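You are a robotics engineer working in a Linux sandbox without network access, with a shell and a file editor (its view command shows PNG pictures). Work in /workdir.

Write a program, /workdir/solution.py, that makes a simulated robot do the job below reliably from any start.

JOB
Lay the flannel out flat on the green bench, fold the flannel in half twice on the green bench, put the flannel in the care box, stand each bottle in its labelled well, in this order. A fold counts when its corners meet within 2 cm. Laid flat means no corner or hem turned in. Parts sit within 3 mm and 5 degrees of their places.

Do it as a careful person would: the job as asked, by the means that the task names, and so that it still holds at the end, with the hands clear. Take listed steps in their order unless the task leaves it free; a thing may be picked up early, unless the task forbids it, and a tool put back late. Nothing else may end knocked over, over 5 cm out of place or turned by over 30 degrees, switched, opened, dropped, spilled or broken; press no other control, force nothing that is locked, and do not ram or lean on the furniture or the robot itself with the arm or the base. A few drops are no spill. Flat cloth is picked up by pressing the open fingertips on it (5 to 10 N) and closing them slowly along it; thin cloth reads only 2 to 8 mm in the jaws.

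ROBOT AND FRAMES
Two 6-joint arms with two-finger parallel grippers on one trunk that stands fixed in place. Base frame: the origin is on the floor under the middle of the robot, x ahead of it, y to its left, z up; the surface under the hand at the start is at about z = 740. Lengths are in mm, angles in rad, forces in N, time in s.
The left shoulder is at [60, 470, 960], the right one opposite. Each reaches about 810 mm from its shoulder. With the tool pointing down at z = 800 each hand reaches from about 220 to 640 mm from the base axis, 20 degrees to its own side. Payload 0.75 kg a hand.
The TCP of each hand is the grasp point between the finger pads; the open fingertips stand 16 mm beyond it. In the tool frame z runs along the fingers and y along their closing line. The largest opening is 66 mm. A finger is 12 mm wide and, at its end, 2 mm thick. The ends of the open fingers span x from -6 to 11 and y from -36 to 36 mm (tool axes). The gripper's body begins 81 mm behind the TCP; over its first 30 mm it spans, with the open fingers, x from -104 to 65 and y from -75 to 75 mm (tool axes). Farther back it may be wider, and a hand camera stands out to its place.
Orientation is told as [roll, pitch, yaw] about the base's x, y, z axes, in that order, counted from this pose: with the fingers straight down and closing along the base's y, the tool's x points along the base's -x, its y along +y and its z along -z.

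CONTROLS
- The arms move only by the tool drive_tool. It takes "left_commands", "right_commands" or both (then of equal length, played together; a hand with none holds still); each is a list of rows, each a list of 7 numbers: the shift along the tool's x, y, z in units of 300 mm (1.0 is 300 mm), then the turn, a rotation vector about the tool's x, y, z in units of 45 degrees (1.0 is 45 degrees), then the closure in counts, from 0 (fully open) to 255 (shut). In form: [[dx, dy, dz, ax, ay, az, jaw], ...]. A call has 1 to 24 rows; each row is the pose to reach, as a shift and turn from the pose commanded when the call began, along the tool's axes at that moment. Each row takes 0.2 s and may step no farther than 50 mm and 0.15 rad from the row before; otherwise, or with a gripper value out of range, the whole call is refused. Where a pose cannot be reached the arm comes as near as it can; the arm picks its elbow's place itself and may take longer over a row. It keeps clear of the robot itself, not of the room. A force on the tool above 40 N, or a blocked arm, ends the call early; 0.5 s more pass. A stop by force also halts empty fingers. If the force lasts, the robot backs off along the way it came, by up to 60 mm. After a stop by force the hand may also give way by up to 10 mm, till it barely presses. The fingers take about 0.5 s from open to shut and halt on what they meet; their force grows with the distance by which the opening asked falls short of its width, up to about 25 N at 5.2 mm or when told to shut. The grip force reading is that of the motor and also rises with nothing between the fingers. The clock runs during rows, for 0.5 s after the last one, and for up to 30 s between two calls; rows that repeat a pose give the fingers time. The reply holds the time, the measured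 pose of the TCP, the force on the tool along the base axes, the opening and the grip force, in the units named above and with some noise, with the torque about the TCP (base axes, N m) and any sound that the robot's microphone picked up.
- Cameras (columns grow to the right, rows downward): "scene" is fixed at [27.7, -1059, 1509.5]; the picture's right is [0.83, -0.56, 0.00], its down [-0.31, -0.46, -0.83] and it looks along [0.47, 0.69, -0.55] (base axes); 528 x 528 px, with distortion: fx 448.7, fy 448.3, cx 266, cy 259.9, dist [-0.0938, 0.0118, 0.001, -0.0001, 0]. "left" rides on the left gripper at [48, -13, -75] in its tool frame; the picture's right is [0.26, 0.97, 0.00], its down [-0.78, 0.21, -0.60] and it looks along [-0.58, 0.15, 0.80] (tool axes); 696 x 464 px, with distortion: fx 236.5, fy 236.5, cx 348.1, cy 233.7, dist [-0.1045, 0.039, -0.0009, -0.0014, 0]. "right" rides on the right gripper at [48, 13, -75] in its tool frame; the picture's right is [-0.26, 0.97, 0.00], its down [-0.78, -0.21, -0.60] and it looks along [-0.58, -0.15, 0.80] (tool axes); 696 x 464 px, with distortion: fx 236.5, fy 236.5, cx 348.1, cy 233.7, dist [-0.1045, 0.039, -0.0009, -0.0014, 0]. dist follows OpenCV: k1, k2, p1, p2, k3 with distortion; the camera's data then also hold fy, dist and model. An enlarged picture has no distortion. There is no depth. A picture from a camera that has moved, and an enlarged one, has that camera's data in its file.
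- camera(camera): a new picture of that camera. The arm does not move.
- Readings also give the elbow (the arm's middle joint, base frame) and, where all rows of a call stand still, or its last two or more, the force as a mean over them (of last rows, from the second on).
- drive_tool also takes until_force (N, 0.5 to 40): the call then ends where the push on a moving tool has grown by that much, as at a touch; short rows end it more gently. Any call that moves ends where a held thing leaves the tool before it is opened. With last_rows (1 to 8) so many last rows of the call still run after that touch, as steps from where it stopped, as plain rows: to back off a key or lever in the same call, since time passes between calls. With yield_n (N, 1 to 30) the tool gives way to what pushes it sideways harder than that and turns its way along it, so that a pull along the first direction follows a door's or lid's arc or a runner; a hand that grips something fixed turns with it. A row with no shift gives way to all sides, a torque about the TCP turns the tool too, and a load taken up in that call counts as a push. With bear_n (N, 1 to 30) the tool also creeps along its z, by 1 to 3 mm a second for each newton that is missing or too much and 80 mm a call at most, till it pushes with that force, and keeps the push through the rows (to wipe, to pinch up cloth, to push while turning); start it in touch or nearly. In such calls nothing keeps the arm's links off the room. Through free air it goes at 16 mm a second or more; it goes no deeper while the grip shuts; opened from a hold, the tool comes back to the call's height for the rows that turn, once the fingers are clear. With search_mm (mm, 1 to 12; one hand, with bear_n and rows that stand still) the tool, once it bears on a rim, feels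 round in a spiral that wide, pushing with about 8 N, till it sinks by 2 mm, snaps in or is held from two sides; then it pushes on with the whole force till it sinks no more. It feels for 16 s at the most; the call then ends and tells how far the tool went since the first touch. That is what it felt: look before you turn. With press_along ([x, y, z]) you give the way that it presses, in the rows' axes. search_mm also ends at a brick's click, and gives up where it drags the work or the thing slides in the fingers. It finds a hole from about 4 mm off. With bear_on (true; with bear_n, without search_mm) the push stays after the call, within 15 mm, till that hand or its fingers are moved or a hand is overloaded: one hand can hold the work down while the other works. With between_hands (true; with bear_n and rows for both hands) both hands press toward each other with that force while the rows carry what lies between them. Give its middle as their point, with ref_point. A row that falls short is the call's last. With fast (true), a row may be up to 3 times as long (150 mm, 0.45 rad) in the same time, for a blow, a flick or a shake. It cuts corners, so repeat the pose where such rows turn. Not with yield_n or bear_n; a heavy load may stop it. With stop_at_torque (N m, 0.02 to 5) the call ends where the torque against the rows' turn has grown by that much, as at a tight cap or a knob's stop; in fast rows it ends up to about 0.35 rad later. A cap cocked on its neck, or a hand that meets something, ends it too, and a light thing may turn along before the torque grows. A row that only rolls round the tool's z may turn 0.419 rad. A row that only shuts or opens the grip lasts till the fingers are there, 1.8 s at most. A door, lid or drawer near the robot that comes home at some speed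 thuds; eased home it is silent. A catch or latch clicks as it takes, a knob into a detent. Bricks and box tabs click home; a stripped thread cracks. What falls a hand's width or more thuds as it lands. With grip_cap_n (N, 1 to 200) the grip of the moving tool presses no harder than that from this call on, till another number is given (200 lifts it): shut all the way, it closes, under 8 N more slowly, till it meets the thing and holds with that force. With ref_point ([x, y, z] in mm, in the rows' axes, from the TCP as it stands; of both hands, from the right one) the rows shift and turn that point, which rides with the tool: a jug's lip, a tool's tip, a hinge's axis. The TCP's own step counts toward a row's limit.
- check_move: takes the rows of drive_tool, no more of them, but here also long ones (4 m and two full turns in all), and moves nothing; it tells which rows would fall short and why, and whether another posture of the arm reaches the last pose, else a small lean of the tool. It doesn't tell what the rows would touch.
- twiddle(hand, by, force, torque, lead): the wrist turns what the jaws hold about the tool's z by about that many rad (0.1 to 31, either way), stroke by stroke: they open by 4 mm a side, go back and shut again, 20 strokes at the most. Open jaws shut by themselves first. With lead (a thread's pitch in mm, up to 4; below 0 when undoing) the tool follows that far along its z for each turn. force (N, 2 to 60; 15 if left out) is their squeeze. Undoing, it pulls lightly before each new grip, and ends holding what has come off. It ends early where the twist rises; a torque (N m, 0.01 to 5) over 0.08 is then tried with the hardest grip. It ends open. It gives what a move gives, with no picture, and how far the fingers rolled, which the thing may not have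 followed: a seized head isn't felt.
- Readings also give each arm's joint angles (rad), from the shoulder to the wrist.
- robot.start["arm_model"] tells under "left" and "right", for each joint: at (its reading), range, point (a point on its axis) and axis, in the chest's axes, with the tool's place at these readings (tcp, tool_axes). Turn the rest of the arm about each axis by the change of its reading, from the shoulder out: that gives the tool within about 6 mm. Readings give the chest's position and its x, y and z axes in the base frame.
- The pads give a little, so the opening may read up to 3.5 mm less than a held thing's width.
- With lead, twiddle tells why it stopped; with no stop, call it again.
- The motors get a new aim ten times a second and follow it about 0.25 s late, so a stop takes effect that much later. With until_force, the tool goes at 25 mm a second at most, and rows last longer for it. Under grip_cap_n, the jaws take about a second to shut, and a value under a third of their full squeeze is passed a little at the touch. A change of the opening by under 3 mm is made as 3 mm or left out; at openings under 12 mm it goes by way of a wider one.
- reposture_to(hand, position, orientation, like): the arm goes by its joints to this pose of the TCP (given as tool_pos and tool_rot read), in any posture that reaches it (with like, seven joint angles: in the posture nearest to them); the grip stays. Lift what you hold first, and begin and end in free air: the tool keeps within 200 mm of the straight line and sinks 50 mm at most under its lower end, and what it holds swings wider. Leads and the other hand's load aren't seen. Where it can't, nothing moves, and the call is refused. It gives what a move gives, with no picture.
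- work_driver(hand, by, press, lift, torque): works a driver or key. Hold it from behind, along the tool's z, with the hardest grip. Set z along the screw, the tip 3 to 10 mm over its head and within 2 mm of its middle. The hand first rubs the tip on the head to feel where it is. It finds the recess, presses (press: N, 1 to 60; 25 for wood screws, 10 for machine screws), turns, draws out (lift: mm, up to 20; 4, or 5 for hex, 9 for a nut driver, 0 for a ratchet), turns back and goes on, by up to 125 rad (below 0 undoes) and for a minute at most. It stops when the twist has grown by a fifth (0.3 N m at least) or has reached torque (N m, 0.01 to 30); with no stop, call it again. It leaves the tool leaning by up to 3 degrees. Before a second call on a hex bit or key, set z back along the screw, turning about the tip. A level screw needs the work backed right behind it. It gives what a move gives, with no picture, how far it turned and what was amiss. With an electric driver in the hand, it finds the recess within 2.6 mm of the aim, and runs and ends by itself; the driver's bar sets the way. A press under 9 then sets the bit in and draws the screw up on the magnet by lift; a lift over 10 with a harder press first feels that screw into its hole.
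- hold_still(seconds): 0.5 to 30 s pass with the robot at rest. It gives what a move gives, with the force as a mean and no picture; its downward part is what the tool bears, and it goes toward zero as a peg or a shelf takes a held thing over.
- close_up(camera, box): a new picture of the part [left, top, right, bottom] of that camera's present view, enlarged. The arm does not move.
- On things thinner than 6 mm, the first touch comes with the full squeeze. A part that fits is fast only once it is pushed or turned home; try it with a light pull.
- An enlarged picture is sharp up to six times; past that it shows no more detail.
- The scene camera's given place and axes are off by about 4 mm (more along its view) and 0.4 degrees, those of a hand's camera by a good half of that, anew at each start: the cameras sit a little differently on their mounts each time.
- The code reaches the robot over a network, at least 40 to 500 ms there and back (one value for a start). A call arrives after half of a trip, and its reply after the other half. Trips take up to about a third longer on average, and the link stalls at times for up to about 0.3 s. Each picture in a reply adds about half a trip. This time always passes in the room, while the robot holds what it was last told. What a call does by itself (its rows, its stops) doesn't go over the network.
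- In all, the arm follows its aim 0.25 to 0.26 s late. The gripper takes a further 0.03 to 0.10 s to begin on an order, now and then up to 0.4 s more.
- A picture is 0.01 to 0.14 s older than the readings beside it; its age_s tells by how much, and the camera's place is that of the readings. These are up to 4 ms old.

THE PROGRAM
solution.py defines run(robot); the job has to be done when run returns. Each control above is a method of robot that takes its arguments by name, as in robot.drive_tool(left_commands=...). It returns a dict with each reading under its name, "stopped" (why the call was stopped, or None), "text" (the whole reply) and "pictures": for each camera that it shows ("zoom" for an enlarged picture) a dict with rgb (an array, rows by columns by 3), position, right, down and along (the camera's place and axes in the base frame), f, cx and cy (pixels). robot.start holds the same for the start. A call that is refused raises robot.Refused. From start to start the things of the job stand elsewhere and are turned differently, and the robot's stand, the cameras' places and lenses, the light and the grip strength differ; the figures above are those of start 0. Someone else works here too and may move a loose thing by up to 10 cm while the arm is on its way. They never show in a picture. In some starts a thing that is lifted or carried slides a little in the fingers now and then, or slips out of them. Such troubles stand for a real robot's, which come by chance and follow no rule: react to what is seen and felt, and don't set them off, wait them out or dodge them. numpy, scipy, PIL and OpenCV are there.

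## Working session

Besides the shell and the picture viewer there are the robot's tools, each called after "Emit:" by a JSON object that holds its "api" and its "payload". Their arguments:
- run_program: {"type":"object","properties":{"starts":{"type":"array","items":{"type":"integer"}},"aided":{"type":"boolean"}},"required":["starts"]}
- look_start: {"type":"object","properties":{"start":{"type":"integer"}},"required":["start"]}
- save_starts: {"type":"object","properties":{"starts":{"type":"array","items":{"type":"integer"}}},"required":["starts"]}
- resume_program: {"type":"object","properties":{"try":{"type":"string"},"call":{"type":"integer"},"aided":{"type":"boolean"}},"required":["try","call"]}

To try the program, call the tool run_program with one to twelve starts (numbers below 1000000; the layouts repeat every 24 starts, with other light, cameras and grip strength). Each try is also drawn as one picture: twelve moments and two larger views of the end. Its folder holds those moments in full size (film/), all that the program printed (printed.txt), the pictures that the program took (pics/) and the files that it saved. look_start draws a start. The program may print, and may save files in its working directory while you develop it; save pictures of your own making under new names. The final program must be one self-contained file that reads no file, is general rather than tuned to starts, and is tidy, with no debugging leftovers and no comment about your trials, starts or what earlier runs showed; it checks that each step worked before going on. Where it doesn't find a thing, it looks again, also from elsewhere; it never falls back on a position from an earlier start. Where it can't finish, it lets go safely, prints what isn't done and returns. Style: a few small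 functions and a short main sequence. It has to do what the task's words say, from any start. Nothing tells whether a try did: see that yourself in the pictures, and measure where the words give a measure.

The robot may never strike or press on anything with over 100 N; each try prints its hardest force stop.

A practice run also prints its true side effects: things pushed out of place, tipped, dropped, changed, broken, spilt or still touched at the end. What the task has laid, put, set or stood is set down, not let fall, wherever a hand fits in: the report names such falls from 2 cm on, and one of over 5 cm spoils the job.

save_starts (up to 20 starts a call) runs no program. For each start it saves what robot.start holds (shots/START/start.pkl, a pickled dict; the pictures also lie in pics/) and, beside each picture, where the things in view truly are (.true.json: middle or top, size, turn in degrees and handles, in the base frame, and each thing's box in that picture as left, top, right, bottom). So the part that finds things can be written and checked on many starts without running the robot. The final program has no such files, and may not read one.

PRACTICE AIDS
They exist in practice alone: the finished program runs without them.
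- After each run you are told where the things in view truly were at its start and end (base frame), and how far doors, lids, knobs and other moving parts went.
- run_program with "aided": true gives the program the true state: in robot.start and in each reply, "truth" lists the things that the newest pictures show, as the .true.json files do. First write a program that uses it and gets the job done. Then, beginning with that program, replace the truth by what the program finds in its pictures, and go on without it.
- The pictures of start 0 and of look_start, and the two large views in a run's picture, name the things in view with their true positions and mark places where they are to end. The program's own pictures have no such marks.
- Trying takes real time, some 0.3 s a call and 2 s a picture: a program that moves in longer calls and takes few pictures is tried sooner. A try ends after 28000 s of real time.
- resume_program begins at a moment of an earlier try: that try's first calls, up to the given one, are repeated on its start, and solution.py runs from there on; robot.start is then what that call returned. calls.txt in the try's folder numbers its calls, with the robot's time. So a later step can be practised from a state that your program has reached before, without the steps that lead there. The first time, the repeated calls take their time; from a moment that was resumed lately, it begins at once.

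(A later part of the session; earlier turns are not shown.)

View /workdir/dev/m110.png

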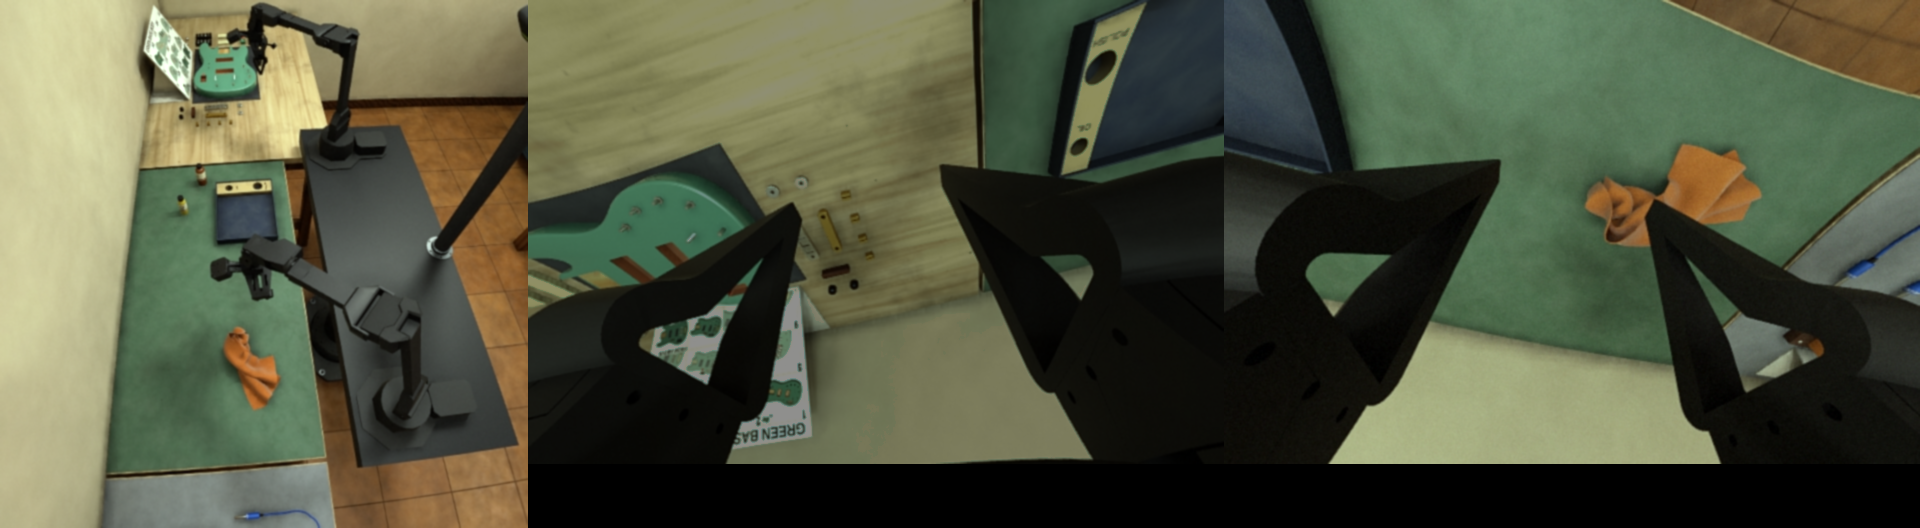

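```bash
cd /workdir; awk '$2>1950' runs/115_start110/calls.txt | awk '{k=substr($4,1,2); if($4=="close_up")k="Z"; if($4=="camera")k="C"; if($4=="drive_tool")k="d"; if (NR%25==1) printf "\n%s %s: ",$1,$2; printf "%s%s ",k,(k=="d"? sprintf("%.0f",$2-t):""); t=$2}'; echo; cat src/cloth.py
```

```text
1223 1951.4: d1951 Z d5 C Z d2 Z d3 C Z d2 Z d5 C Z d3 Z d4 C Z d4 Z d4 C Z 
1248 1986.3: d2 Z d4 C Z Z d1 C Z d2 C Z d2 C Z d2 C d1 d2 d2 C Z d2 Z d3 
1273 2009.1: C Z d2 Z d5 C Z d2 Z d3 C Z d2 Z d5 C Z d2 Z d4 C Z d4 Z d4 
1298 2043.7: C Z d2 Z d3 C Z Z d1 C Z d2 C Z d2 C Z d3 C d1 d2 d2 C Z d2 
1323 2065.1: Z d3 C Z d3 Z d4 C Z d2 Z d3 C Z d2 Z d4 C Z d2 Z d4 C Z d4 
1348 2098.8: Z d3 C Z d2 Z d3 C Z Z d1 C Z d2 C Z d2 C Z d2 C d1 d2 d2 C 
1373 2121.9: Z d2 Z d3 C Z d2 Z d5 C Z d2 Z d3 C Z d2 Z d5 C Z d2 Z d4 C 
1398 2154.0: Z d4 Z d3 C Z d2 Z d3 C Z Z d1 C Z d2 C Z d2 C Z d3 C d1 d2 
1423 2180.8: d2 C Z d2 Z d3 C Z d2 Z d4 C Z d2 Z d3 C Z d2 Z d5 C Z d2 Z 
1448 2212.7: d4 C Z d4 Z d4 C Z d2 Z d3 C Z Z d1 C Z d2 C Z d2 C Z d3 C 
1473 2235.8: d1 d2 d2 C Z d1 Z d3 C Z d2 Z d4 C Z d2 Z d3 C Z d2 Z d5 C Z 
1498 2266.9: d2 Z d4 C Z d4 Z d4 C Z d2 Z d3 


# ---------------------------------------------------------------- seeing the flannel

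class Sheet:
    """The flannel's shape on the bench, or in the box, as several views show it together."""
    CELL = 1.5

    def __init__(self, rig, views, earlier=None, height=1, boxed=False):
        self.views, self.points = views, grid(rig.bench, BENCH_HALF - 3, self.CELL, height)
        self.room = off_box(rig.box, self.points)
        pictures = [view.from_above(self.points) for view in views]
        green = np.any([is_green(rgb) for rgb in pictures], 0)
        shown = np.any([is_orange(rgb, view.gain) for rgb, view in zip(pictures, views)], 0)
        orange = (shown if earlier is None else shown | earlier.mask) & ~green & (self.room < 30 if boxed else self.room > 14)
        orange = cv2.morphologyEx(orange.astype(np.uint8), cv2.MORPH_CLOSE, np.ones((3, 3)))
        orange = cv2.morphologyEx(orange, cv2.MORPH_OPEN, np.ones((3, 3)))
        contours = cv2.findContours(orange, cv2.RETR_EXTERNAL, cv2.CHAIN_APPROX_NONE)[0]
        contour = max(contours, key=cv2.contourArea, default=np.zeros((1, 1, 2), int))
        filled = cv2.drawContours(np.zeros_like(orange), [contour], 0, 1, -1)
        self.mask, self.body = filled > 0, self.points[cv2.morphologyEx(filled, cv2.MORPH_OPEN, np.ones((11, 11))) > 0]
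        if len(self.body) * self.CELL ** 2 < 2500:
            raise Trouble("the flannel is not to be seen")
        self.area = self.mask.sum() * self.CELL ** 2
        self.inside = self.points[self.mask]
        self.raised = self.points[shown & ~self.mask]  # what stands above the bench shows beside its own place
        self.middle = self.inside.mean(0)
        cells = contour[:, 0, 1], contour[:, 0, 0]
        self.outline = self.points[cells]
        self.clear = cv2.dilate(green.astype(np.uint8), np.ones((9, 9)))[cells] > 0

    def angles(self, cells):
        """The inner angle at each point of the outline, between the points so many cells to either side."""
        before, after = (np.roll(self.outline, k, 0) - self.outline for k in (cells, -cells))
        return np.arctan2(np.cross(after, before)[:, 2], (before * after).sum(1)) % math.tau

    def bulk(self, point):
        """How much the cloth near a point stands up from the bench (0 to 1)."""
        return (norm(self.raised - point) < 40).sum() * self.CELL ** 2 / (math.pi * 40 ** 2)

    def tips(self):
        """Points that stand out: for each its place, the way out and how much it looks like a corner (0 to 1)."""
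        angles = np.array([self.angles(cells) for cells in (10, 20, 32)])
        sharp = angles[1]
        peaks = (sharp < 2.5) & np.all([sharp <= np.roll(sharp, k) for k in range(-14, 15)], 0)
        outward = unit(2 * self.outline - np.roll(self.outline, 20, 0) - np.roll(self.outline, -20, 0))
        square = np.exp(-(((angles - 1.64) / 0.33) ** 2).mean(0)) * self.clear
        return [(self.outline[k], outward[k], square[k] * (0.5 + 0.5 * math.exp(-self.bulk(self.outline[k]) / 0.08)))
                for k in np.flatnonzero(peaks & self.clear)]

    def same_tip(self, point, outward):
        """The tip that another look showed at about this place."""
        near = self.outline[norm(self.outline - point) < 45]
        if len(near) == 0:
            raise Trouble("the flannel is no longer where it was")
        return near[(near @ outward).argmax()]

    def grip_near(self, point, yaw, gap, margin):
        """The place nearest to a point at which both open fingertips stand on the cloth, clear of the box."""
        depth = cv2.distanceTransform(self.mask.astype(np.uint8), cv2.DIST_L2, 5) * self.CELL
        places = self.inside[norm(self.inside - point) < 90]
        ends = [a * toward(yaw) + b * toward(yaw + math.pi / 2) for a in (-5, 5) for b in (-gap / 2, 0, gap / 2)]
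        cells = np.round((places[:, None] + ends - self.points[0, 0])[..., :2] / self.CELL).astype(int)
        cells = np.clip(cells, 0, np.array(depth.shape) - 1)
        short = np.maximum(margin - depth[cells[..., 0], cells[..., 1]], 0).sum(1)
        cramped = np.maximum(32 - self.room[cells[..., 0], cells[..., 1]], 0).max(1)
        return places[(norm(places - point) + 4 * short + 3 * cramped).argmin()]

    def corners(self):
        """Where the four straight sides of the outline meet: near right, far right, far left, near left."""
        corners = np.c_[cv2.boxPoints(cv2.minAreaRect(self.body[:, :2].astype(np.float32))), [TOP] * 4]
        corners = np.array(sorted(corners, key=lambda corner: bearing(corner - self.middle)))
        for window in (25, 12, 8):
            lines = []
            for a, b in zip(corners, np.roll(corners, -1, 0)):
                along = (self.outline - a) @ unit(b - a) / norm(b - a)
                off = (self.outline - a) @ np.cross(UP, unit(b - a))
                side = self.outline[(along > 0.08) & (along < 0.92) & (np.abs(off) < window)]
                side = side if len(side) >= 10 else np.array([a, b])
                lines.append(cv2.fitLine(side[:, :2].astype(np.float32), cv2.DIST_HUBER, 0, 0.01, 0.01).ravel())
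            corners = np.array([at_height(p[2:] + p[:2] * np.linalg.lstsq(np.c_[p[:2], -q[:2]], q[2:] - p[2:])[0][0], 0)
                                for p, q in zip(lines[-1:] + lines, lines)])
        return corners

    def ends(self):
        """The cloth's outermost points toward those corners."""
        return self.outline[(self.outline @ unit(self.corners() - self.middle).T).argmax(0)]

    def missing(self, corners):
        """How far each of these corners lies from the cloth."""
        return norm(self.outline[:, None] - corners).min(0)


def sides(corners):
    return norm(np.roll(corners, -1, 0) - corners)


def lane(rig, half=CLOTH / 2):
    """The y along which the flannel, reaching so far to either side, is worked: between the arms and clear of the box."""
    return max(15.0, on_box(rig.box, BOX_CORNERS)[:, 1].max() + 42 + max(half, CLOTH / 2))


def near_edge(rig):
    return rig.bench[0] - BENCH_HALF[0]


def watching(hand, point):
    """A pose well above the bench from which the hand's camera sees around this point."""
    way = (point - SHOULDER[hand]) * [1, 1, 0]
    reach = np.clip(norm(way) - 290, 240, 330)
    tilt = np.clip(math.atan2(norm(way) - reach, 330) - 0.25, -0.1, 0.65)
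    return at_height(SHOULDER[hand] + reach * unit(way), 330), facing(bearing(way), tilt)


def views_of(rig, point, hands=HANDS):
    """Pictures of a place by the scene camera and by these empty hands."""
    rise(rig, hands)
    for hand in hands:
        rig.unwind(hand)
        rig.gap[hand] = OPEN
    rig.move({hand: [watching(hand, point)] for hand in hands})
    return [rig.look(hand) for hand in hands] + [rig.look_at(point, 330)]


def survey(rig, point):
    """The flannel, looked for at this place first and then all over the bench."""
    for place in (point, at_height(rig.bench + [-150, 300], 0), at_height(rig.bench - [150, 200], 0)):
        views = views_of(rig, place)
        try:
            sheet = Sheet(rig, views)
        except Trouble:
            continue
        return sheet if norm(sheet.middle - place) < 130 else Sheet(rig, views_of(rig, sheet.middle))
    raise Trouble("the flannel is not to be seen")


# ---------------------------------------------------------------- handling the flannel

def rise(rig, hands, height=130):
    low = {hand: rig.pose(hand) for hand in hands if rig.tip(hand)[2] < TOP + height - 20}
    if low:
        rig.move({hand: [leaned(hand, tip + (TOP + height - tip[2]) * unit(UP - 0.5 * axes[:, 2]), axes)]
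                  for hand, (tip, axes) in low.items()})


def holds(rig, hand):
    return rig.gap[hand] == 0 and 0.6 < rig.opening(hand) < 15


def pinch(rig, poses, gap, follow=STILL):
    """Presses the open fingertips on the cloth and closes them along it, the hands following one finger."""
    stand(rig, poses, gap)
    gaps = [gap] * 10 + [*np.linspace(gap, 0, 12)] + [0.0] * 2
    if rig.bear({hand: [(follow * (gap - g) / 2, STILL, g) for g in gaps] for hand in poses}, 6):
        rig.drive({hand: [(STILL, STILL, 0.0)] * 3 for hand in poses}, may_stop=True)
    return all(holds(rig, hand) for hand in poses)


def release(rig, hands, gap=30.0):
    rig.drive({hand: [(STILL, STILL, g) for g in np.linspace(4, gap, 5)] for hand in hands}, may_stop=True)


def let_go(rig, hands):
    release(rig, hands)
    rise(rig, hands)


def iron(rig, ways, wait=10):
    """Presses the shut fingertips on the cloth and opens them, the hands following the finger that goes this way."""
    gaps = [0.0] * wait + [*np.linspace(4, 60, 14)]
    lines = {hand: level(rig.pose(hand)[1][:, 1]) for hand in ways}
    rig.bear({hand: [(lines[hand] * (lines[hand] @ way) * gap / 2, STILL, gap) for gap in gaps]
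              for hand, way in ways.items()}, 4)
    if min(rig.opening(hand) for hand in ways) < 25:
        release(rig, ways)
    rise(rig, ways)


def take(rig, sheet, hand, point, outward, inset, axes):
    """Pinches the cloth by one of its tips, or this far off it, after a close look."""
    for gap, margin in ((38, 4), (52, 7)):
        rig.gap[hand] = OPEN
        rig.move({hand: [(at_height(point + inset - 25 * outward, 0) + 120 * unit(UP - axes[:, 2]), axes)]})
        sheet = Sheet(rig, [rig.look(hand)], sheet)
        point = sheet.same_tip(point, outward)
        yaw = bearing(np.cross(axes[:, 1], UP))
        place = sheet.grip_near(point + inset, yaw, gap, margin)
        axes = min((facing(yaw, tilt_of(axes) + more) for more in np.arange(0, 0.3, 0.03)),
                   key=lambda option: overreach(hand, place, option))
        if pinch(rig, {hand: (place, axes)}, gap, 0.8 * axes[:, 1] * (unit(place - point) @ axes[:, 1])):
            return
        let_go(rig, [hand])
    raise Trouble("the fingers do not get hold of the flannel")


def pinch_poses(hand, point, yaw):
    """Ways to stand both fingertips on the bench at a point, each with how poor it is; yaw is the one wished for."""
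    options = []
    for twist in (0, 0.4, -0.4, 0.8, -0.8, 1.2, -1.2, 1.57, -1.57):
        tilts = [tilt for tilt in np.arange(0, 0.85, 0.05) if reaches(hand, at_height(point, -5), facing(yaw + twist, tilt))]
        if abs(yaw + twist - bearing(point - SHOULDER[hand])) < 2.0:
            for tilt in {*tilts[:1], *[tilt for tilt in tilts if tilt > 0.44][:1]}:
                pose = point, facing(yaw + twist, tilt)
                options.append((14 * abs(twist) + 15 * tilt + 100 * max(tilt - 0.6, 0), balls(hand, *pose), pose[1]))
    return options


def grips(hand, point, outward, yaw, inset=STILL):
    """The like for pinching a tip, each with what take() needs."""
    return [(cost, cover, (point, outward, inset, axes))
            for cost, cover, axes in pinch_poses(hand, point + inset - 25 * outward, yaw)]


def best_grips(lefts, rights):
    """The least poor of these ways for both hands, and how poor it is."""
    best = np.inf, None
    for a in sorted(lefts, key=lambda way: way[0]):
        for b in rights:
            if a[0] + b[0] < best[0] and (room := room_between(a[1], b[1])) > 20:
                best = min(best, (a[0] + b[0] + 2 * max(45 - room, 0), {"left": a[2], "right": b[2]}),
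                           key=lambda option: option[0])
    return best


def choose_pair(sheet, laid):
    """Two tips, most likely neighbouring corners and not the two that were just laid, with the way to take each."""
    best, tips = (-2.0, None), sheet.tips()
    for left in tips:
        for right in tips:
            apart, yaw = norm(left[0] - right[0]), bearing(np.cross(left[0] - right[0], UP))
            if 170 < apart < (350 if sheet.area > 55000 else 450) and abs(yaw) < 1.9:
                cost, pair = best_grips(grips("left", *left[:2], yaw), grips("right", *right[:2], yaw))
                score = 1.5 * (left[2] + right[2]) - abs(apart - CLOTH) / 90 - (cost + 10 * abs(yaw)) / 70
                score -= 1.5 * (len(laid) > 0 and norm(laid - [left[0], right[0]]).max() < 60)
                best = max(best, (score, pair), key=lambda option: option[0])
    return best[1]


def hem_pair(sheet, far, inset):
    """The ways to take the near or the far hem, this far from its corners."""
    corners = sheet.corners()[[2, 1] if far else [3, 0]]
    along, ways = unit(corners[0] - corners[1]), []
    for hand, corner in zip(HANDS, corners):
        outward, shift = unit(corner - sheet.middle), -SIDE[hand] * inset * along
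        tip = sheet.same_tip(corner, outward)
        ways.append(grips(hand, tip, outward, bearing(np.cross(along, UP)), shift + corner - tip if inset else STILL))
    return best_grips(*ways)[1]


def trail(rig, hand):
    """Lets the flannel hang from one hand and draws it out on the bench toward the other arm."""
    end = vec(max(410, near_edge(rig) + 140), -SIDE[hand] * 45, 0)
    way = SIDE[hand] * LEFT * (1 if hand == "left" else 0.4)
    tip = rig.tip(hand)
    track = [at_height((tip + end + 200 * way) / 2, max(tip[2] - TOP, 200)), at_height(end + 420 * way, 410)]
    rig.move({hand: [reaching(hand, point) for point in track]}, 32, ease=5)
    track = [at_height(end + along * way, height) for along, height in ((370, 360), (190, 180), (0, 18))]
    rig.move({hand: [reaching(hand, point) for point in track]}, 32, ease=5)
    iron(rig, {hand: STILL})


def take_one(rig, sheet, hands, merit):
    """Takes the tip of the greatest merit with one of these hands and returns that hand."""
    options = [(merit(*tip) - cost + 30 * (hand == "left"), hand, grip) for tip in sheet.tips() for hand in hands
               for cost, _, grip in grips(hand, *tip[:2], bearing(tip[0] - SHOULDER[hand]))]
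    if not options:
        raise Trouble("the flannel is out of reach")
    _, hand, grip = max(options, key=lambda option: option[0])
    take(rig, sheet, hand, *grip)
    return hand


def fetch(rig, sheet, stuck):
    """With one hand, draws the flannel to where both reach it or, if it is there, trails it out by its likeliest corner."""
    shift = vec(max(400, near_edge(rig) + 120), 110, sheet.middle[2]) - sheet.middle
    if stuck or norm(shift) < 60 or sheet.area > 45000:
        return trail(rig, take_one(rig, sheet, HANDS, lambda tip, _, square: 30 * square + 0.3 * norm(tip - sheet.middle)))
    hand = take_one(rig, sheet, HANDS, lambda tip, *_: (tip - sheet.middle) @ unit(shift))
    start = rig.tip(hand)
    end = start + shift + 20 * unit(shift)
    rig.move({hand: [reaching(hand, at_height(*place)) for place in ((start, 26), (end, 26), (end, 18))]}, 20, ease=5)
    iron(rig, {hand: 0.6 * unit(shift)})


def draw_near(rig, sheet):
    """Pulls the flannel's right side nearer, as far as the bench allows, till its far corner is in reach; returns its shape."""
    far, near = (sheet.outline[(sheet.outline @ vec(x, -0.7, 0)).argmax()] for x in (1, -1))
    pull = min(1.3 * (norm((far - SHOULDER["right"])[:2]) - 625), near[0] - near_edge(rig) - 12, near[0] - NEAR + 25)
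    if pull < 25:
        return sheet
    stand(rig, {"right": reaching("right", sheet.grip_near(near + vec(70, 30, 0), 0, 10, 15))}, 0.0)
    rig.bear({"right": [((pull + 5) * share * vec(-1, 0.2, 0), STILL, 0.0) for share in [0] * 9 + [*np.linspace(0, 1, 15)]]}, 4)
    return survey(rig, sheet.middle)


def span(rig):
    return norm(rig.tip("left") - rig.tip("right"))


def holding(middle, half, twists, lean=0.3):
    """Poses with the hands to either side of middle, each twisted as it took the cloth, and room between them."""
    yaw = bearing(np.cross(half, UP))
    while True:
        poses = {hand: leaned(hand, middle + SIDE[hand] * half,
                              turn(-SIDE[hand] * lean * toward(yaw)) @ facing(yaw + twists[hand])) for hand in HANDS}
        lean += 0.1
        if room_between(*(balls(hand, *poses[hand]) for hand in HANDS)) > 30 or lean > 0.9:
            return poses


def squared(poses):
    """The like poses in which each hand's two fingertips are level, if the arms have room for them."""
    level_poses = {}
    for hand, (tip, axes) in poses.items():
        options = pinch_poses(hand, tip, bearing(np.cross(axes[:, 1], UP)))
        level_poses[hand] = tip, min(options, key=lambda option: option[0])[2] if options else axes
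    return level_poses if room_between(*(balls(hand, *level_poses[hand]) for hand in HANDS)) > 15 else poses


def carry(rig, stations, step=30.0):
    rig.move({hand: [poses[hand] for poses in stations] for hand in HANDS}, step, ease=5)


def stretch(rig, poses):
    """Moves the hands apart till the cloth between them holds them back."""
    for step in range(18):
        before = span(rig)
        rig.move({hand: [(rig.tip(hand) + SIDE[hand] * 7 * LEFT, poses[hand][1])] for hand in HANDS})
        if step > 1 and span(rig) - before < 10.5:
            break


def land(rig, back):
    """Sets the held corners down sliding back and inward, which brings them under the outer fingers, and irons them out."""
    rig.move({hand: [(at_height(rig.tip(hand) + 15 * back - 14 * SIDE[hand] * LEFT, 6), rig.pose(hand)[1])] for hand in HANDS},
             6, may_stop=True)
    shares = np.linspace(-0.4, 1, 15).clip(0)
    rig.bear({hand: [(share * (14 * SIDE[hand] * LEFT - 26 * back), STILL, 0.0) for share in shares] for hand in HANDS}, 4)
    iron(rig, {hand: 0.6 * SIDE[hand] * LEFT for hand in HANDS}, 1)


def lay(rig, sheet, turn_over):
    """Lifts the flannel between the hands, pulls it taut and draws it out on the bench; returns where they let go."""
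    left, right = rig.tip("left"), rig.tip("right")
    middle, half = (left + right) / 2, (left - right) * [0.5, 0.5, 0]
    ahead = level(np.cross(half, UP))
    twists = {hand: turn_between(facing(bearing(ahead)), facing(bearing(-rig.pose(hand)[1][:, 0])))[2] for hand in HANDS}
    high, width = vec(470, lane(rig), TOP + 335), norm(half) - 13
    carry(rig, [holding(at_height(middle, 60), half, twists, 0.1),
                holding(at_height((middle + high) / 2, 240), width * level(level(half) + LEFT), twists),
                holding(high, width * LEFT, twists)])
    stretch(rig, holding(high, width * LEFT, twists))
    half, near = (span(rig) / 2 - 2) * LEFT, max(NEAR + 5, near_edge(rig) + 45)
    outward = span(rig) > CLOTH or ((middle - sheet.middle) @ ahead > 0) != turn_over
    start, end = (230, max(595, near + 268)) if outward else (near + 375, near)

    def station(share, height, lean=0.3):
        point = vec(start + share * (end - start), lane(rig, half[1] + 5 + 40 * turn_over), TOP + height)
        return holding(point, half, twists, lean)

    carry(rig, [station(0, 320)], 25)
    carry(rig, [station(0.2, 275), station(0.62, 125, 0.2), station(0.88, 50, 0.1), squared(station(1, 20, 0))], 28)
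    laid = np.array([rig.tip(hand) for hand in HANDS])
    if turn_over:
        let_go(rig, HANDS)
    else:
        land(rig, unit((start - end) * AHEAD))
    return laid


def put_down(rig):
    """After a mishap: brings whatever the hands still hold down to the bench and lets go."""
    for _ in range(3):
        holders = [hand for hand in HANDS if holds(rig, hand)]
        try:
            if len(holders) == 1 and rig.tip(holders[0])[2] > TOP + 100:
                rig.grip({*HANDS} - {*holders}, OPEN)
                park(rig, {*HANDS} - {*holders})
                trail(rig, holders[0])
            elif holders:
                shift = AHEAD * (near_edge(rig) + 170 - rig.tip(holders[0])[0]) * (rig.tip(holders[0])[2] > TOP + 100)
                rig.move({hand: [leaned(hand, tip, rig.pose(hand)[1])
                                 for tip in (rig.tip(hand) + shift, at_height(rig.tip(hand) + shift, 25))]
                          for hand in holders}, 30)
            return let_go(rig, HANDS)
        except Trouble:
            continue


def stand(rig, poses, gap, height=13):
    """Brings the fingertips to just above these points of the bench."""
    rig.gap.update({hand: gap for hand in poses})
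    low = {hand: (at_height(point, height + 11 * math.sin(tilt_of(axes))) - 2 * level(point - SHOULDER[hand]), axes)
           for hand, (point, axes) in poses.items()}  # pressing spreads an arm a little
    rig.move({hand: [(tip + 60 * UP, axes), (tip + 8 * UP, axes)] for hand, (tip, axes) in low.items()})
    rig.settle(low, 2.0, 0.015)


def sweep(rig, corner, way):
    """Pins the cloth with one fingertip while the other, held a little higher, strokes a corner outward."""
    options = [(cost + 100 * abs(axes[:, 0] @ way), hand, axes) for hand in HANDS for side in (-1, 1)
               for cost, _, axes in pinch_poses(hand, corner - 25 * way, bearing(side * np.cross(UP, way)))
               if abs(axes[:, 1] @ way) > 0.9]
    if options:
        _, hand, axes = min(options, key=lambda option: option[0])
        way, heel = unit(axes[:, 1] * (axes[:, 1] @ way)), 8 * math.sin(tilt_of(axes)) * level(axes[:, 2])
        stand(rig, {hand: (corner - 66 * way + heel, turn(0.05 * np.cross(way, UP)) @ axes)}, 0.0)
        rows = [(STILL, STILL, 0.0)] * 7 + [(way * lead, STILL, 0.0) for lead in (4, 7)]
        rig.bear({hand: rows + [(way * (7 + gap / 2), STILL, gap) for gap in [*np.linspace(4, OPEN, 13), OPEN, OPEN]]}, 4)
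        rise(rig, [hand])
        rig.move({hand: [watching(hand, corner)]})


def flaws(sheet):
    """The numbers of the corners that are turned in or stand up."""
    corners = sheet.corners()
    bulks = np.array([sheet.bulk(point) for point in corners])
    return {*np.flatnonzero((sheet.missing(corners) > 11.5) | (bulks > 0.25))}


def shortfalls(sheet):
    """How much each side lacks of its length, from end to end."""
    return min((np.tile(size, 2) - sides(sheet.ends()) for size in (SIZE, SIZE[::-1])), key=norm)


def shake_out(rig, sheet, pair, turn_over=False):
    """Lays the flannel by this pair of grips and returns where the hands let go."""
    for hand in HANDS:
        take(rig, sheet, hand, *pair[hand])
    return lay(rig, sheet, turn_over)


def smooth(rig, sheet, numbers=range(4)):
    """Strokes these corners outward, if they are turned in, or along a side that they leave too short."""
    corners, short, bad = sheet.corners(), shortfalls(sheet), flaws(sheet)
    lags = corners - sheet.outline[norm(sheet.outline[:, None] - corners).argmin(0)]
    for k in numbers:
        ways = unit(corners[k] - corners[[k - 1, k - 3]])
        if k in bad and (ways @ lags[k]).min() > 0.4 * norm(lags[k]):
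            sweep(rig, corners[k], unit(ways.sum(0)))
            continue
        for way, across, side, other in zip(ways, ways[::-1], (k - 1, k), (k - 1, k - 3)):
            if short[side] > 11 and (lags[k] + lags[other]) @ way > -2:
                sweep(rig, corners[k] - 10 * across, way)


def turn_out(rig, sheet, pair, far):
    """Turns the flannel over by the near or the far hem, strokes out the other hem's corners and lays it by those."""
    laid = shake_out(rig, sheet, pair, turn_over=True)
    sheet = survey(rig, vec(450, lane(rig), TOP))
    if sheet.area < 68000:
        return laid
    if bad := flaws(sheet) & HEMS[far]:
        smooth(rig, sheet, bad)
        sheet = survey(rig, sheet.middle)
    pair = hem_pair(sheet, far, 0)
    return shake_out(rig, sheet, pair) if pair else laid


def lay_again(rig, sheet, held_far, thorough):
    """Lays a nearly flat flannel anew: by the hem with the better corners, else the shorter one, or by way of its other face."""
    missing, short = sheet.missing(sheet.corners()), shortfalls(sheet)
    if flaws(sheet):
        far = missing[[1, 2]].max() < missing[[0, 3]].max()
    else:
        far = held_far if thorough else short[1] > short[3]
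    sheet = draw_near(rig, sheet) if far else sheet
    if thorough and (pair := hem_pair(sheet, far, 40)):
        return turn_out(rig, sheet, pair, far)
    if pair := hem_pair(sheet, far, 0) or hem_pair(sheet, not far, 0) or choose_pair(sheet, []):
        return shake_out(rig, sheet, pair)
    raise Trouble("the flannel is out of reach")


def is_flat(sheet, smoothed):
    """Whether no corner or hem is turned in; a soft wave that smoothing has left may shorten one side a little more."""
    wavy = smoothed and sheet.missing(sheet.corners()).max() < 8
    return not flaws(sheet) and (np.sort(shortfalls(sheet))[-2:] < [14, 19 if wavy else 14]).all()


def flatten(rig):
    """Shakes the flannel out and smooths it till it lies flat, and returns its shape."""
    place, areas, laid, held_far, relays, smoothed = vec(450, lane(rig) + 120, TOP), [], [], False, 0, []
    for _ in range(ROUNDS):
        sheet = survey(rig, place)
        place, short, missing = vec(450, lane(rig), TOP), shortfalls(sheet).max(), sheet.missing(sheet.corners()).max()
        if is_flat(sheet, smoothed):
            return sheet
        try:
            if short < 40 and missing < 40 and len(smoothed) < 2 and all(short + missing < before - 6 for before in smoothed):
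                smoothed.append(short + missing)
                smooth(rig, sheet)
                continue
            stubborn, areas, smoothed = smoothed and missing > 14, [*areas, sheet.area], []
            if sheet.area > 80000 and missing < 45 and relays < 4:
                areas, relays = [], relays + 1
                laid = lay_again(rig, sheet, held_far, stubborn or relays % 2 == 0)
            else:
                stuck = relays >= 4 or len(areas) > 3 and max(areas[-3:]) < 1.05 * areas[-4]
                sheet = draw_near(rig, sheet) if sheet.area > 58000 and not (stuck or held_far) else sheet
                if stuck or not (pair := choose_pair(sheet, laid)):
                    areas, laid, relays = [], [], 0
                    fetch(rig, sheet, stuck)
                    continue
                laid = shake_out(rig, sheet, pair)
            held_far = laid[0, 0] > 450
        except Trouble:
            put_down(rig)
    raise Trouble("the flannel does not come to lie flat")
```

```bash
cd /workdir; cat > dev/pat.py <<'E'
import sys,re
for s in sys.argv[1:]:
    L=[l.split() for l in open(f'runs/115_start{s}/calls.txt') if l[0].isdigit()]
    toks=[];n=0
    for l in L:
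        k=l[3]
        if k in('drive_tool','reposture_to'): n+=1; continue
        if n: toks.append((n,float(l[1]),int(l[0]))); n=0
        toks.append(('C' if k=='camera' else 'Z',float(l[1]),int(l[0])))
    print('==',s,L[-1][1])
    for i,t in enumerate(toks):
        if isinstance(t[0],int) and t[0]>=29 and ''.join(str(u[0]) for u in toks[i+1:i+3])=='CZ' and toks[i+4][0]=='C' and toks[i+5][0]=='Z':
            print(' ',int(t[1]),t[2],''.join(str(u[0]) if isinstance(u[0],str) else ' %d'%u[0] for u in toks[i:i+44]))
E
python3 dev/pat.py 108 109 110 111 112 113 114 115 116 117 118 119; cat dev/ne.py
```

```text
== 108 3276.9
  346 251  36CZ 7CZ 11CZ 5CZ 1CZ 2CZ 19CZ 1CZ 1CZ 3CZ 1CZ 15CZ 1CZ 1CCZ 1
  872 568  34CZ 7CZ 2CZ 1CZ 1CZ 1CZ 1CCZ 1C 7C 22CCZ 1C 7C 25CCZ 1C 5C 18C
  1477 904  35CZ 10CZ 2CZ 1CZ 1CZ 1CZ 1CCZ 1C 5C 20CCZ 1CCZ 1C 7C 5C 29CCZ
  1799 1104  32CZ 10CZ 2CZ 1CZ 1CZ 1CZ 1CCZ 1C 5C 18CCZ 1CCZ 1C 10C 11CCZ 1C
  2561 1558  29CZ 7CZ 8CZ 8CZ 1CZ 2CZ 20CZ 1CZ 2CZ 1CZ 10CZ 1CZ 1CCZ 1CCZ
  3068 1829  29CZ 8CZ 7CZ 5CZ 1CZ 2CZ 17CZ 1CZ 2CZZ 1CZ 1CZ 1CZ 1C 1C 12C 5
== 109 3863.3
  536 303  33CZ 7CZ 12CZ 5CZ 1CZ 2CZ 17CZ 1CZ 1CZ 3CZ 1CZ 10CZ 1CZ 1CCZ 1
  3719 1912  39CZ 10CZ 2CZZ 1CZ 1CZ 1CZ 1C 1C 4C 2C 24CZZ 1CZ 1CZ 1CZ 1C 1C
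== 110 2283.4
  1641 983  30CZ 7CZ 7CZ 5CZ 1CZ 2CZ 16CZ 1CZ 1CZ 2CZZ 1CZ 1CZ 1CZ 1C 3C
== 111 2699.4
  489 285  32CZ 7CZ 2CZ 1CZ 1CZ 1CZ 1CCZ 1C 8C 17CCZ 1CCZ 1C 10C 11CCZ 1C
  981 573  36CZ 7CZ 2CZ 1CZ 1CZ 1CZ 1CCZ 1C 5C 17CCZ 1CCZ 1C 8CCZ 1C 5C
  1677 937  32CZ 7CZ 2CZ 1CZ 1CZ 1CZ 1CCZ 1C 5C 17CCZ 1CCZ 1C 4C 17CCZ 1C
  2463 1334  32CZ 7CZ 7CZ 5CZ 1CZ 2CZ 16CZ 1CZ 1CZ 2CZZ 1CZ 1CZ 1CZ 1C 1C
== 112 1051.3
  344 209  29CZ 7CZ 8CZ 5CZ 1CZ 2CZ 16CZ 1CZ 1CZ 3CZ 1CZ 10CZ 1CZ 1CCZ 1
  831 460  31CZ 8CZ 7CZ 5CZ 1CZ 2CZ 24CZ 1CZ 1CZ 2CZZ 1CZ 1CZ 1CZ 1C 1C
== 113 1459.1
  568 325  36CZ 7CZ 7CZ 5CZ 1CZ 2CZ 16CZ 1CZ 1CZ 3CZ 1CZ 10CZ 1CZ 1CCZ 1
  1239 673  30CZ 7CZ 7CZ 5CZ 1CZ 2CZ 17CZ 1CZ 1CZ 2CZZ 1CZ 1CZ 1CZ 1C 1C
== 114 3655.0
  433 254  31CZ 8CZ 2CZ 1CZ 1CZ 1CZ 1CCZ 1C 4C 8C 15CCZ 1C 4C 18CCZ 1C 4C
  873 471  33CZ 8CZ 2CZ 1CZ 1CZ 1CZ 1CCZ 1C 4C 18CCZ 1C 4C 6C 19CCZ 1C 5C
  1296 676  35CZ 9CZ 8CZ 5CZ 1CZ 2CZ 20CZ 2CZ 2CZ 2CZ 2CZ 2CZ 2CZ 1CZ 10C
  2165 1098  37CZ 7CZ 2CZ 1CZ 1CZ 1CZ 1CCZ 1C 8C 20CCZ 1C 5C 16CCZ 1C 5C 17C
  2658 1340  32CZ 7CZ 2CZ 1CZ 1CZ 1CZ 1CCZ 1C 4C 22CCZ 1C 5C 7C 20CCZ 1C 4C
== 115 704.4
  415 227  29CZ 7CZ 8CZ 5CZ 1CZ 2CZ 21CZ 1CZ 1CZ 2CZZ 1CZ 1CZ 1CZ 1C 1C
== 116 3897.1
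  564 328  32CZ 7CZ 7CZ 5CZ 3CZ 1CZ 1CZ 1CZ 1CCZ 1C 5C 17CCZ 1C 10C 11CCZ
  1396 806  35CZ 7CZ 7CZ 5CZ 1CZ 2CZ 21CZ 1CZ 1CZ 3CZ 1CZ 10CZ 1CZ 1CCZ 1
  1827 1033  33CZ 10CZ 8CZ 5CZ 3CZ 1CZ 1CZ 1CZ 1CCZ 1C 5C 22CCZ 1C 4C 9CCZ
  2177 1224  37CZ 7CZ 2CZ 1CZ 1CZ 1CZ 1CCZ 1C 4C 10C 18CCZ 1C 6C 4C 22CCZ 1C
  2831 1578  33CZ 7CZ 8CZ 5CZ 1CZ 2CZ 21CZ 1CZ 1CZ 3CZ 1CZ 10CZ 1CZ 1CCZ 1
  3752 2069  30CZ 7CZ 11CZ 5CZ 3CZZ 1CZ 1CZ 1CZ 1C 1C 4C 2C 19CZZ 1CZ 1CZ 1
== 117 1579.1
  597 353  30CZ 7CZ 11CZ 5CZ 3CZ 1CZ 1CZ 1CZ 1CCZ 1C 5C 20CCZ 1C 8C 26CCZ
  1359 770  31CZ 9CZ 7CZ 5CZ 1CZ 2CZ 20CZ 1CZ 1CZ 2CZZ 1CZ 1CZ 1CZ 1C 1C
== 118 712.9
  468 257  36CZ 7CZ 9CZ 5CZ 1CZ 2CZ 22CZ 1CZ 1CZ 2CZZ 1CZ 1CZ 1CZ 1C 1C
== 119 560.0
  329 207  31CZ 7CZ 7CZ 5CZ 1CZ 2CZ 17CZ 1CZ 1CZ 2CZZ 1CZ 1CZ 1CZ 1C 1C
import glob,re,ast,numpy as np,sys
rows=[]
for b in sys.argv[1:]:
  for d in sorted(glob.glob(f'runs/{b}_*')):
    kind=None
    for l in open(d+'/log.txt'):
        m=re.search(r'\] (fold2|boxed) (\[\[.*?\]\])',l)
        if m: kind=m[1]; c=np.array(ast.literal_eval(m[2]))
        m=re.search(r'\] neat \[(.*?)\] \[(.*?)\] (\[.*\])',l)
        if m and kind:
            u=np.array(m[1].split(),float); s=np.array(m[2].split(),float)
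            rows.append((kind,d[5:],(s[0]+s[2])/2,(s[1]+s[3])/2,s.max(),u[1],u[2],np.linalg.norm((c[:,None]-c)[...,:2],axis=-1).max(),ast.literal_eval(m[3])[-1]))
for k in ('fold2','boxed'):
    print(k)
    for r in sorted((r for r in rows if r[0]==k),key=lambda r:r[7]):
        if r[7]<34: print('%-13s ex %4.1f ey %4.1f max %4.1f miss %4.1f hems %3.0f | 2d %2.0f 3d %2.0f'%r[1:])
```

View /workdir/runs/115_start114/film.png

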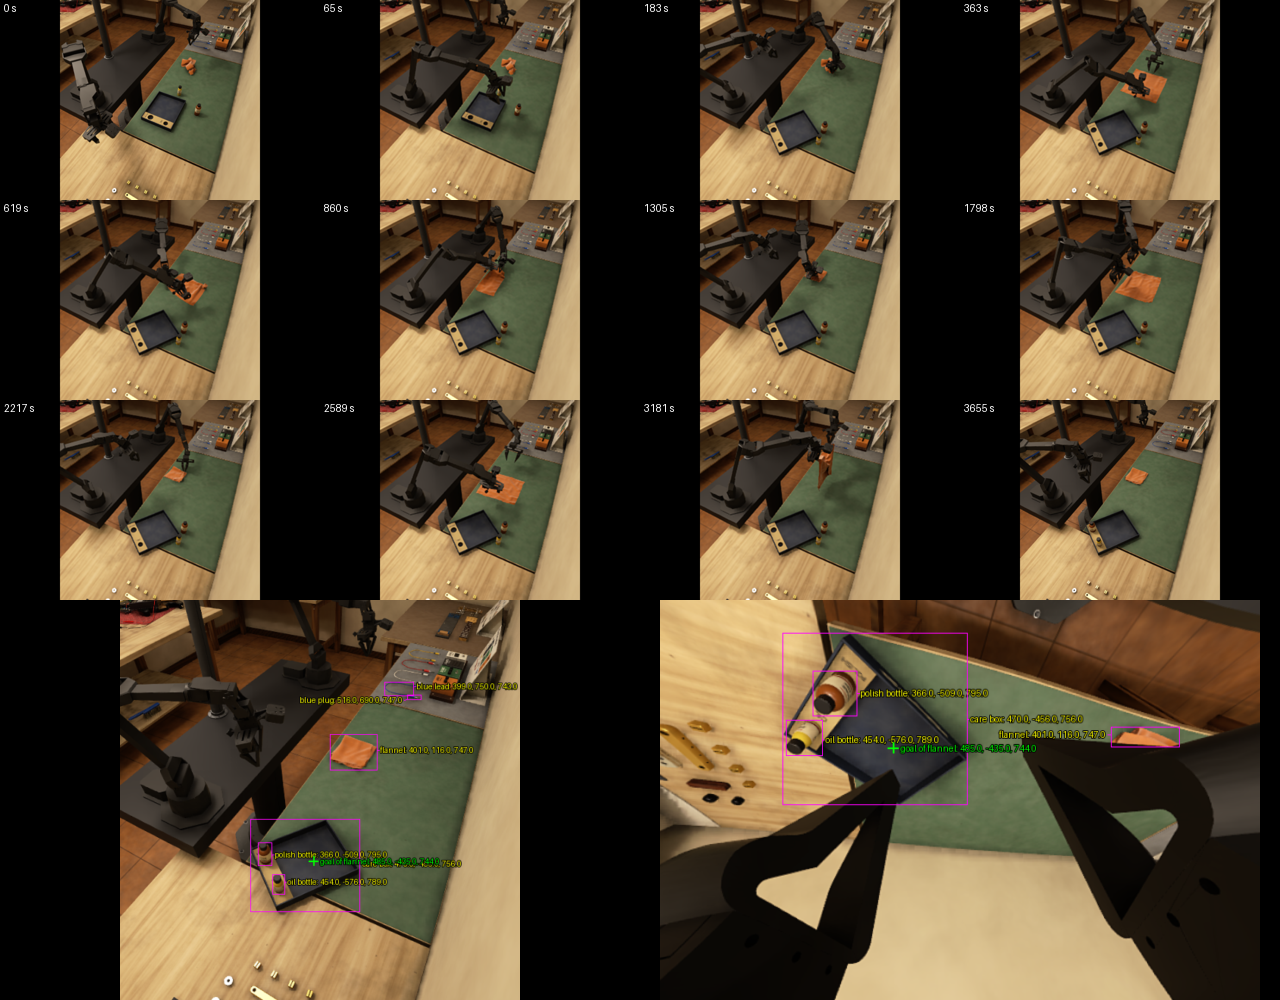

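View /workdir/runs/115_start109/film.png

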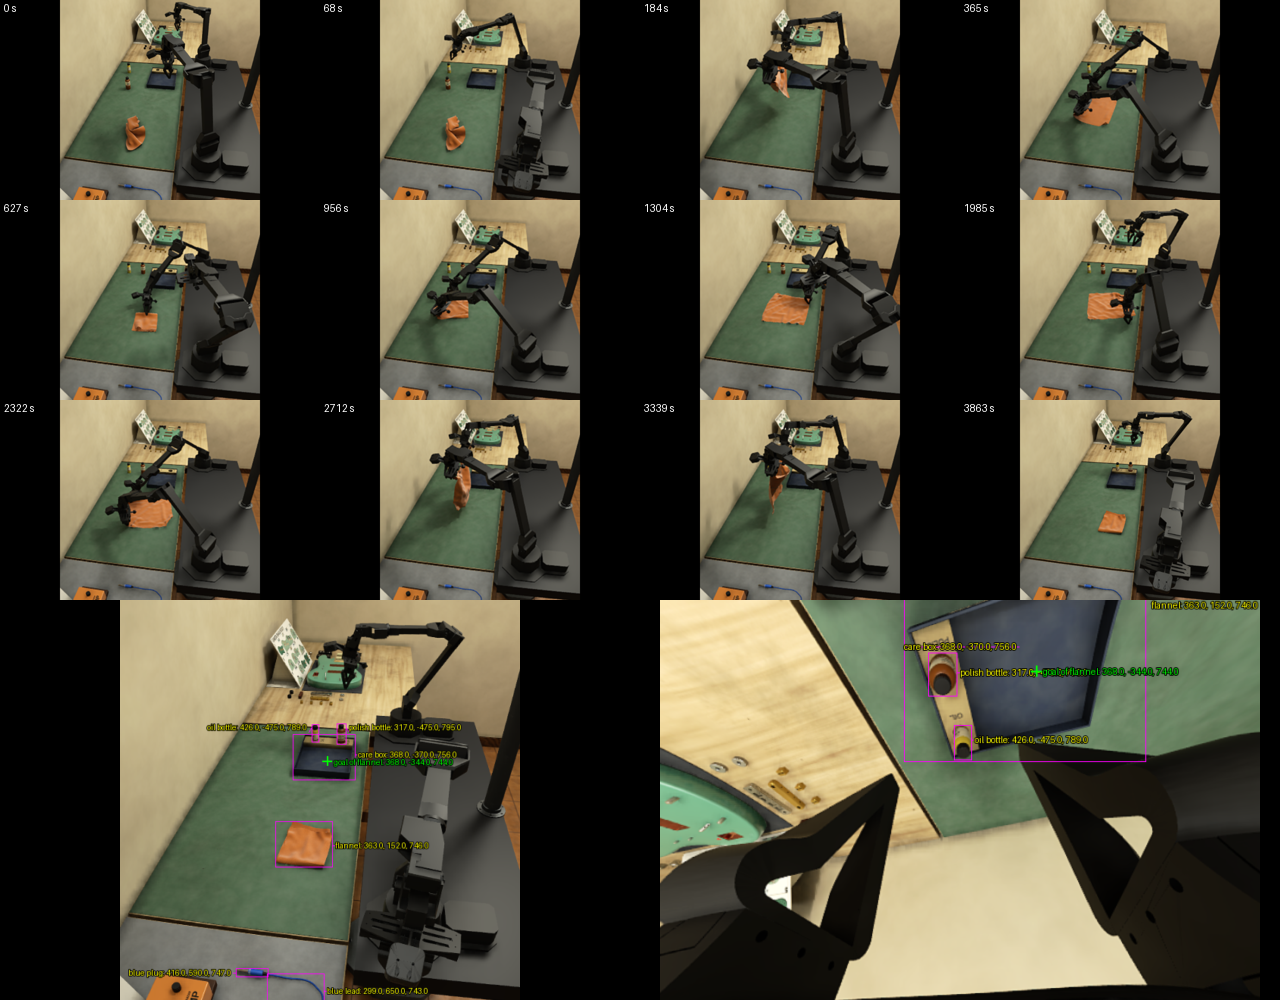

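```bash
cd /workdir; cat > dev/pat2.py <<'E'
import sys,re
s=sys.argv[1]; a,b=float(sys.argv[2]),float(sys.argv[3])
L=[l.split() for l in open(f'runs/115_start{s}/calls.txt') if l[0].isdigit()]
out='';n=0;last=-99
for l in L:
    t=float(l[1])
    if not a<=t<=b: continue
    k=l[3]
    if k in('drive_tool','reposture_to'): n+=1; out+='R' if k[0]=='r' else ''; continue
    if n: out+=' %d'%n; n=0
    out+='C' if k=='camera' else 'Z'
    if t-last>400 and k!='camera': out+='\n[%d]'%t; last=t
print(out)
E
python3 dev/pat2.py 109 100 4000; python3 dev/pat2.py 110 100 1700;  python3 dev/pat2.py 114 1250 3700
```

```text
 10CZ 1CZ 1CCZ 1C 8CCZ 1C 4C 27CCZ 1C 7C 16CCZ 15CCZ
[307] 1C 4C 6C 14CCZ 7CCZ 1C 6C 4C 15CCZ 1CC 33CZ 7CZ 12CZ 5CZ 1CZ 2CZ 17CZ 1CZ 1CZ 3CZ 1CZ 10CZ 1CZ 1CCZ 1CCZ 1C 5C 25CCZ
[769] 1C 4C 26CCZ 1C 4C 23CCZ 1C 4C 21CCZ 1C 4C 18CCZ 1C 5C 20CCZ 1C 4C 20CCZ 1C 5C 18CCZ
[1201] 1C 9CCZ 1CCZ 1C 4C 15CCZ 23CCZ 1C 4C 17CCZ 1C 4C 15CCZ 9CCZ 1C 4C 20CCZ 1C 6C 21CCZ
[1626] 1C 4C 9C 12CCZ 1C 7C 16CCZ 15CCZ 12CCZ 1C 4C 8CCZ 17CCZ 1C 4C 10C 12CCZ 28CCZ 1C 6C 9CCZ
[2033] 1C 5C 20CCZ 1C 8C 18CZ 1CZ 1CZ 1CZ 1CCZ 1C 4C 20CCZ 1C 4C 16CCZ 1C 4C 22CCZ 5CCZ 1C 8C 21CCZ
[2437] 5CCZ 1C 8C 19CCZ 9CCZ 1C 5C 17CCZ 1C 13CCZ 1C 4C 17CCZ 1C 4C 16CCZ 5CCZ 1C 5C 19CCZ 17CCZ
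[2863] 21CCZ 1C 8C 14CCZ 1C 4C 17CCZ 41CCZ 9CCZ 1C 5C 22CCZ 18CCZ 1C 4C 14CCZ
[3295] 6CCZ 1C 4C 17CCZ 24CCZ 10CCZ 1C 9CCZ 1C 8C 20CCZ 1C 6C 5C 15CCZ 16CCZ 1CC 39CZ
[3719] 10CZ 2CZZ 1CZ 1CZ 1CZ 1C 1C 4C 2C 24CZZ 1CZ 1CZ 1CZ 1C 1C 9C 2C 11C 22CZZ
 1C 4C 27CCZ 1C 9CCZ 1C 4C 17CCZ 1C 5C 19CCZ 1C 13CCZ
[334] 1C 5C 23CCZ 1C 7CCZ 1C 4C 20CCZ 1C 4C 15CCZ 11CCZ 1C 4C 10C 13CCZ 13CCZ 1C 4C 10C 13CCZ 25CCZ 16CCZ
[739] 1C 4C 10C 13CCZ 23CCZ 1C 4C 10C 13CCZ 20CCZ 1C 8C 13CCZ 1C 4C 23CCZ 1C 4C 16CCZ 12CCZ 1C 7C 13CCZ
[1142] 6CCZ 1C 4C 18CZ 1CZ 1CZ 1CZ 1CCZ 24CCZ 6CCZ 1C 8C 10C 20CCZ 6CCZ 9CCZ 1C 5C 14CCZ 6CCZ 1C 4C 18CCZ 1CCZ 1C 4C 15CCZ
[1557] 6CCZ 1CC 30CZ 7CZ 7CZ 5CZ 1CZ 2CZ
 19CZ
[1296] 9CZ 8CZ 5CZ 1CZ 2CZ 20CZ 2CZ 2CZ 2CZ 2CZ 2CZ 2CZ 1CZ 10CZ 1CZ 1CCZ 1CCZ 1C 5C 20CCZ 1C 4C 15CCZ 1C 4C 18CCZ 1C 4C 6C 16CCZ
[1747] 1C 4C 15CCZ 14CCZ 1C 4C 6C 15CCZ 10CCZ 1C 6C 4C 16CCZ 12CCZ 18CCZ 1CC 37CZ
[2166] 7CZ 2CZ 1CZ 1CZ 1CZ 1CCZ 1C 8C 20CCZ 1C 5C 16CCZ 1C 5C 17CCZ 7CCZ 1C 4C 6C 16CCZ 15CCZ 1C 5C 18CCZ
[2585] 1CC 32CZ 7CZ 2CZ 1CZ 1CZ 1CZ 1CCZ 1C 4C 22CCZ 1C 5C 7C 20CCZ 1C 4C 24CCZ 1C 8C 22CCZ 1C 4C 16CCZ
[3026] 1C 4C 19CCZ 1CCZ 1C 5C 17CCZ 1C 8C 16CCZ 25CCZ 31CCZ 9CCZ 1C 4C 18CCZ 6CCZ
[3442] 1CC 28CZ 10CZ 2CZZ 1CZ 1CZ 1CZ 1C 1C 5C 2C 21CZZ 1CZ 1CZ 1CZ 1C 1C 5C 2C 12C 19CZZ
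```

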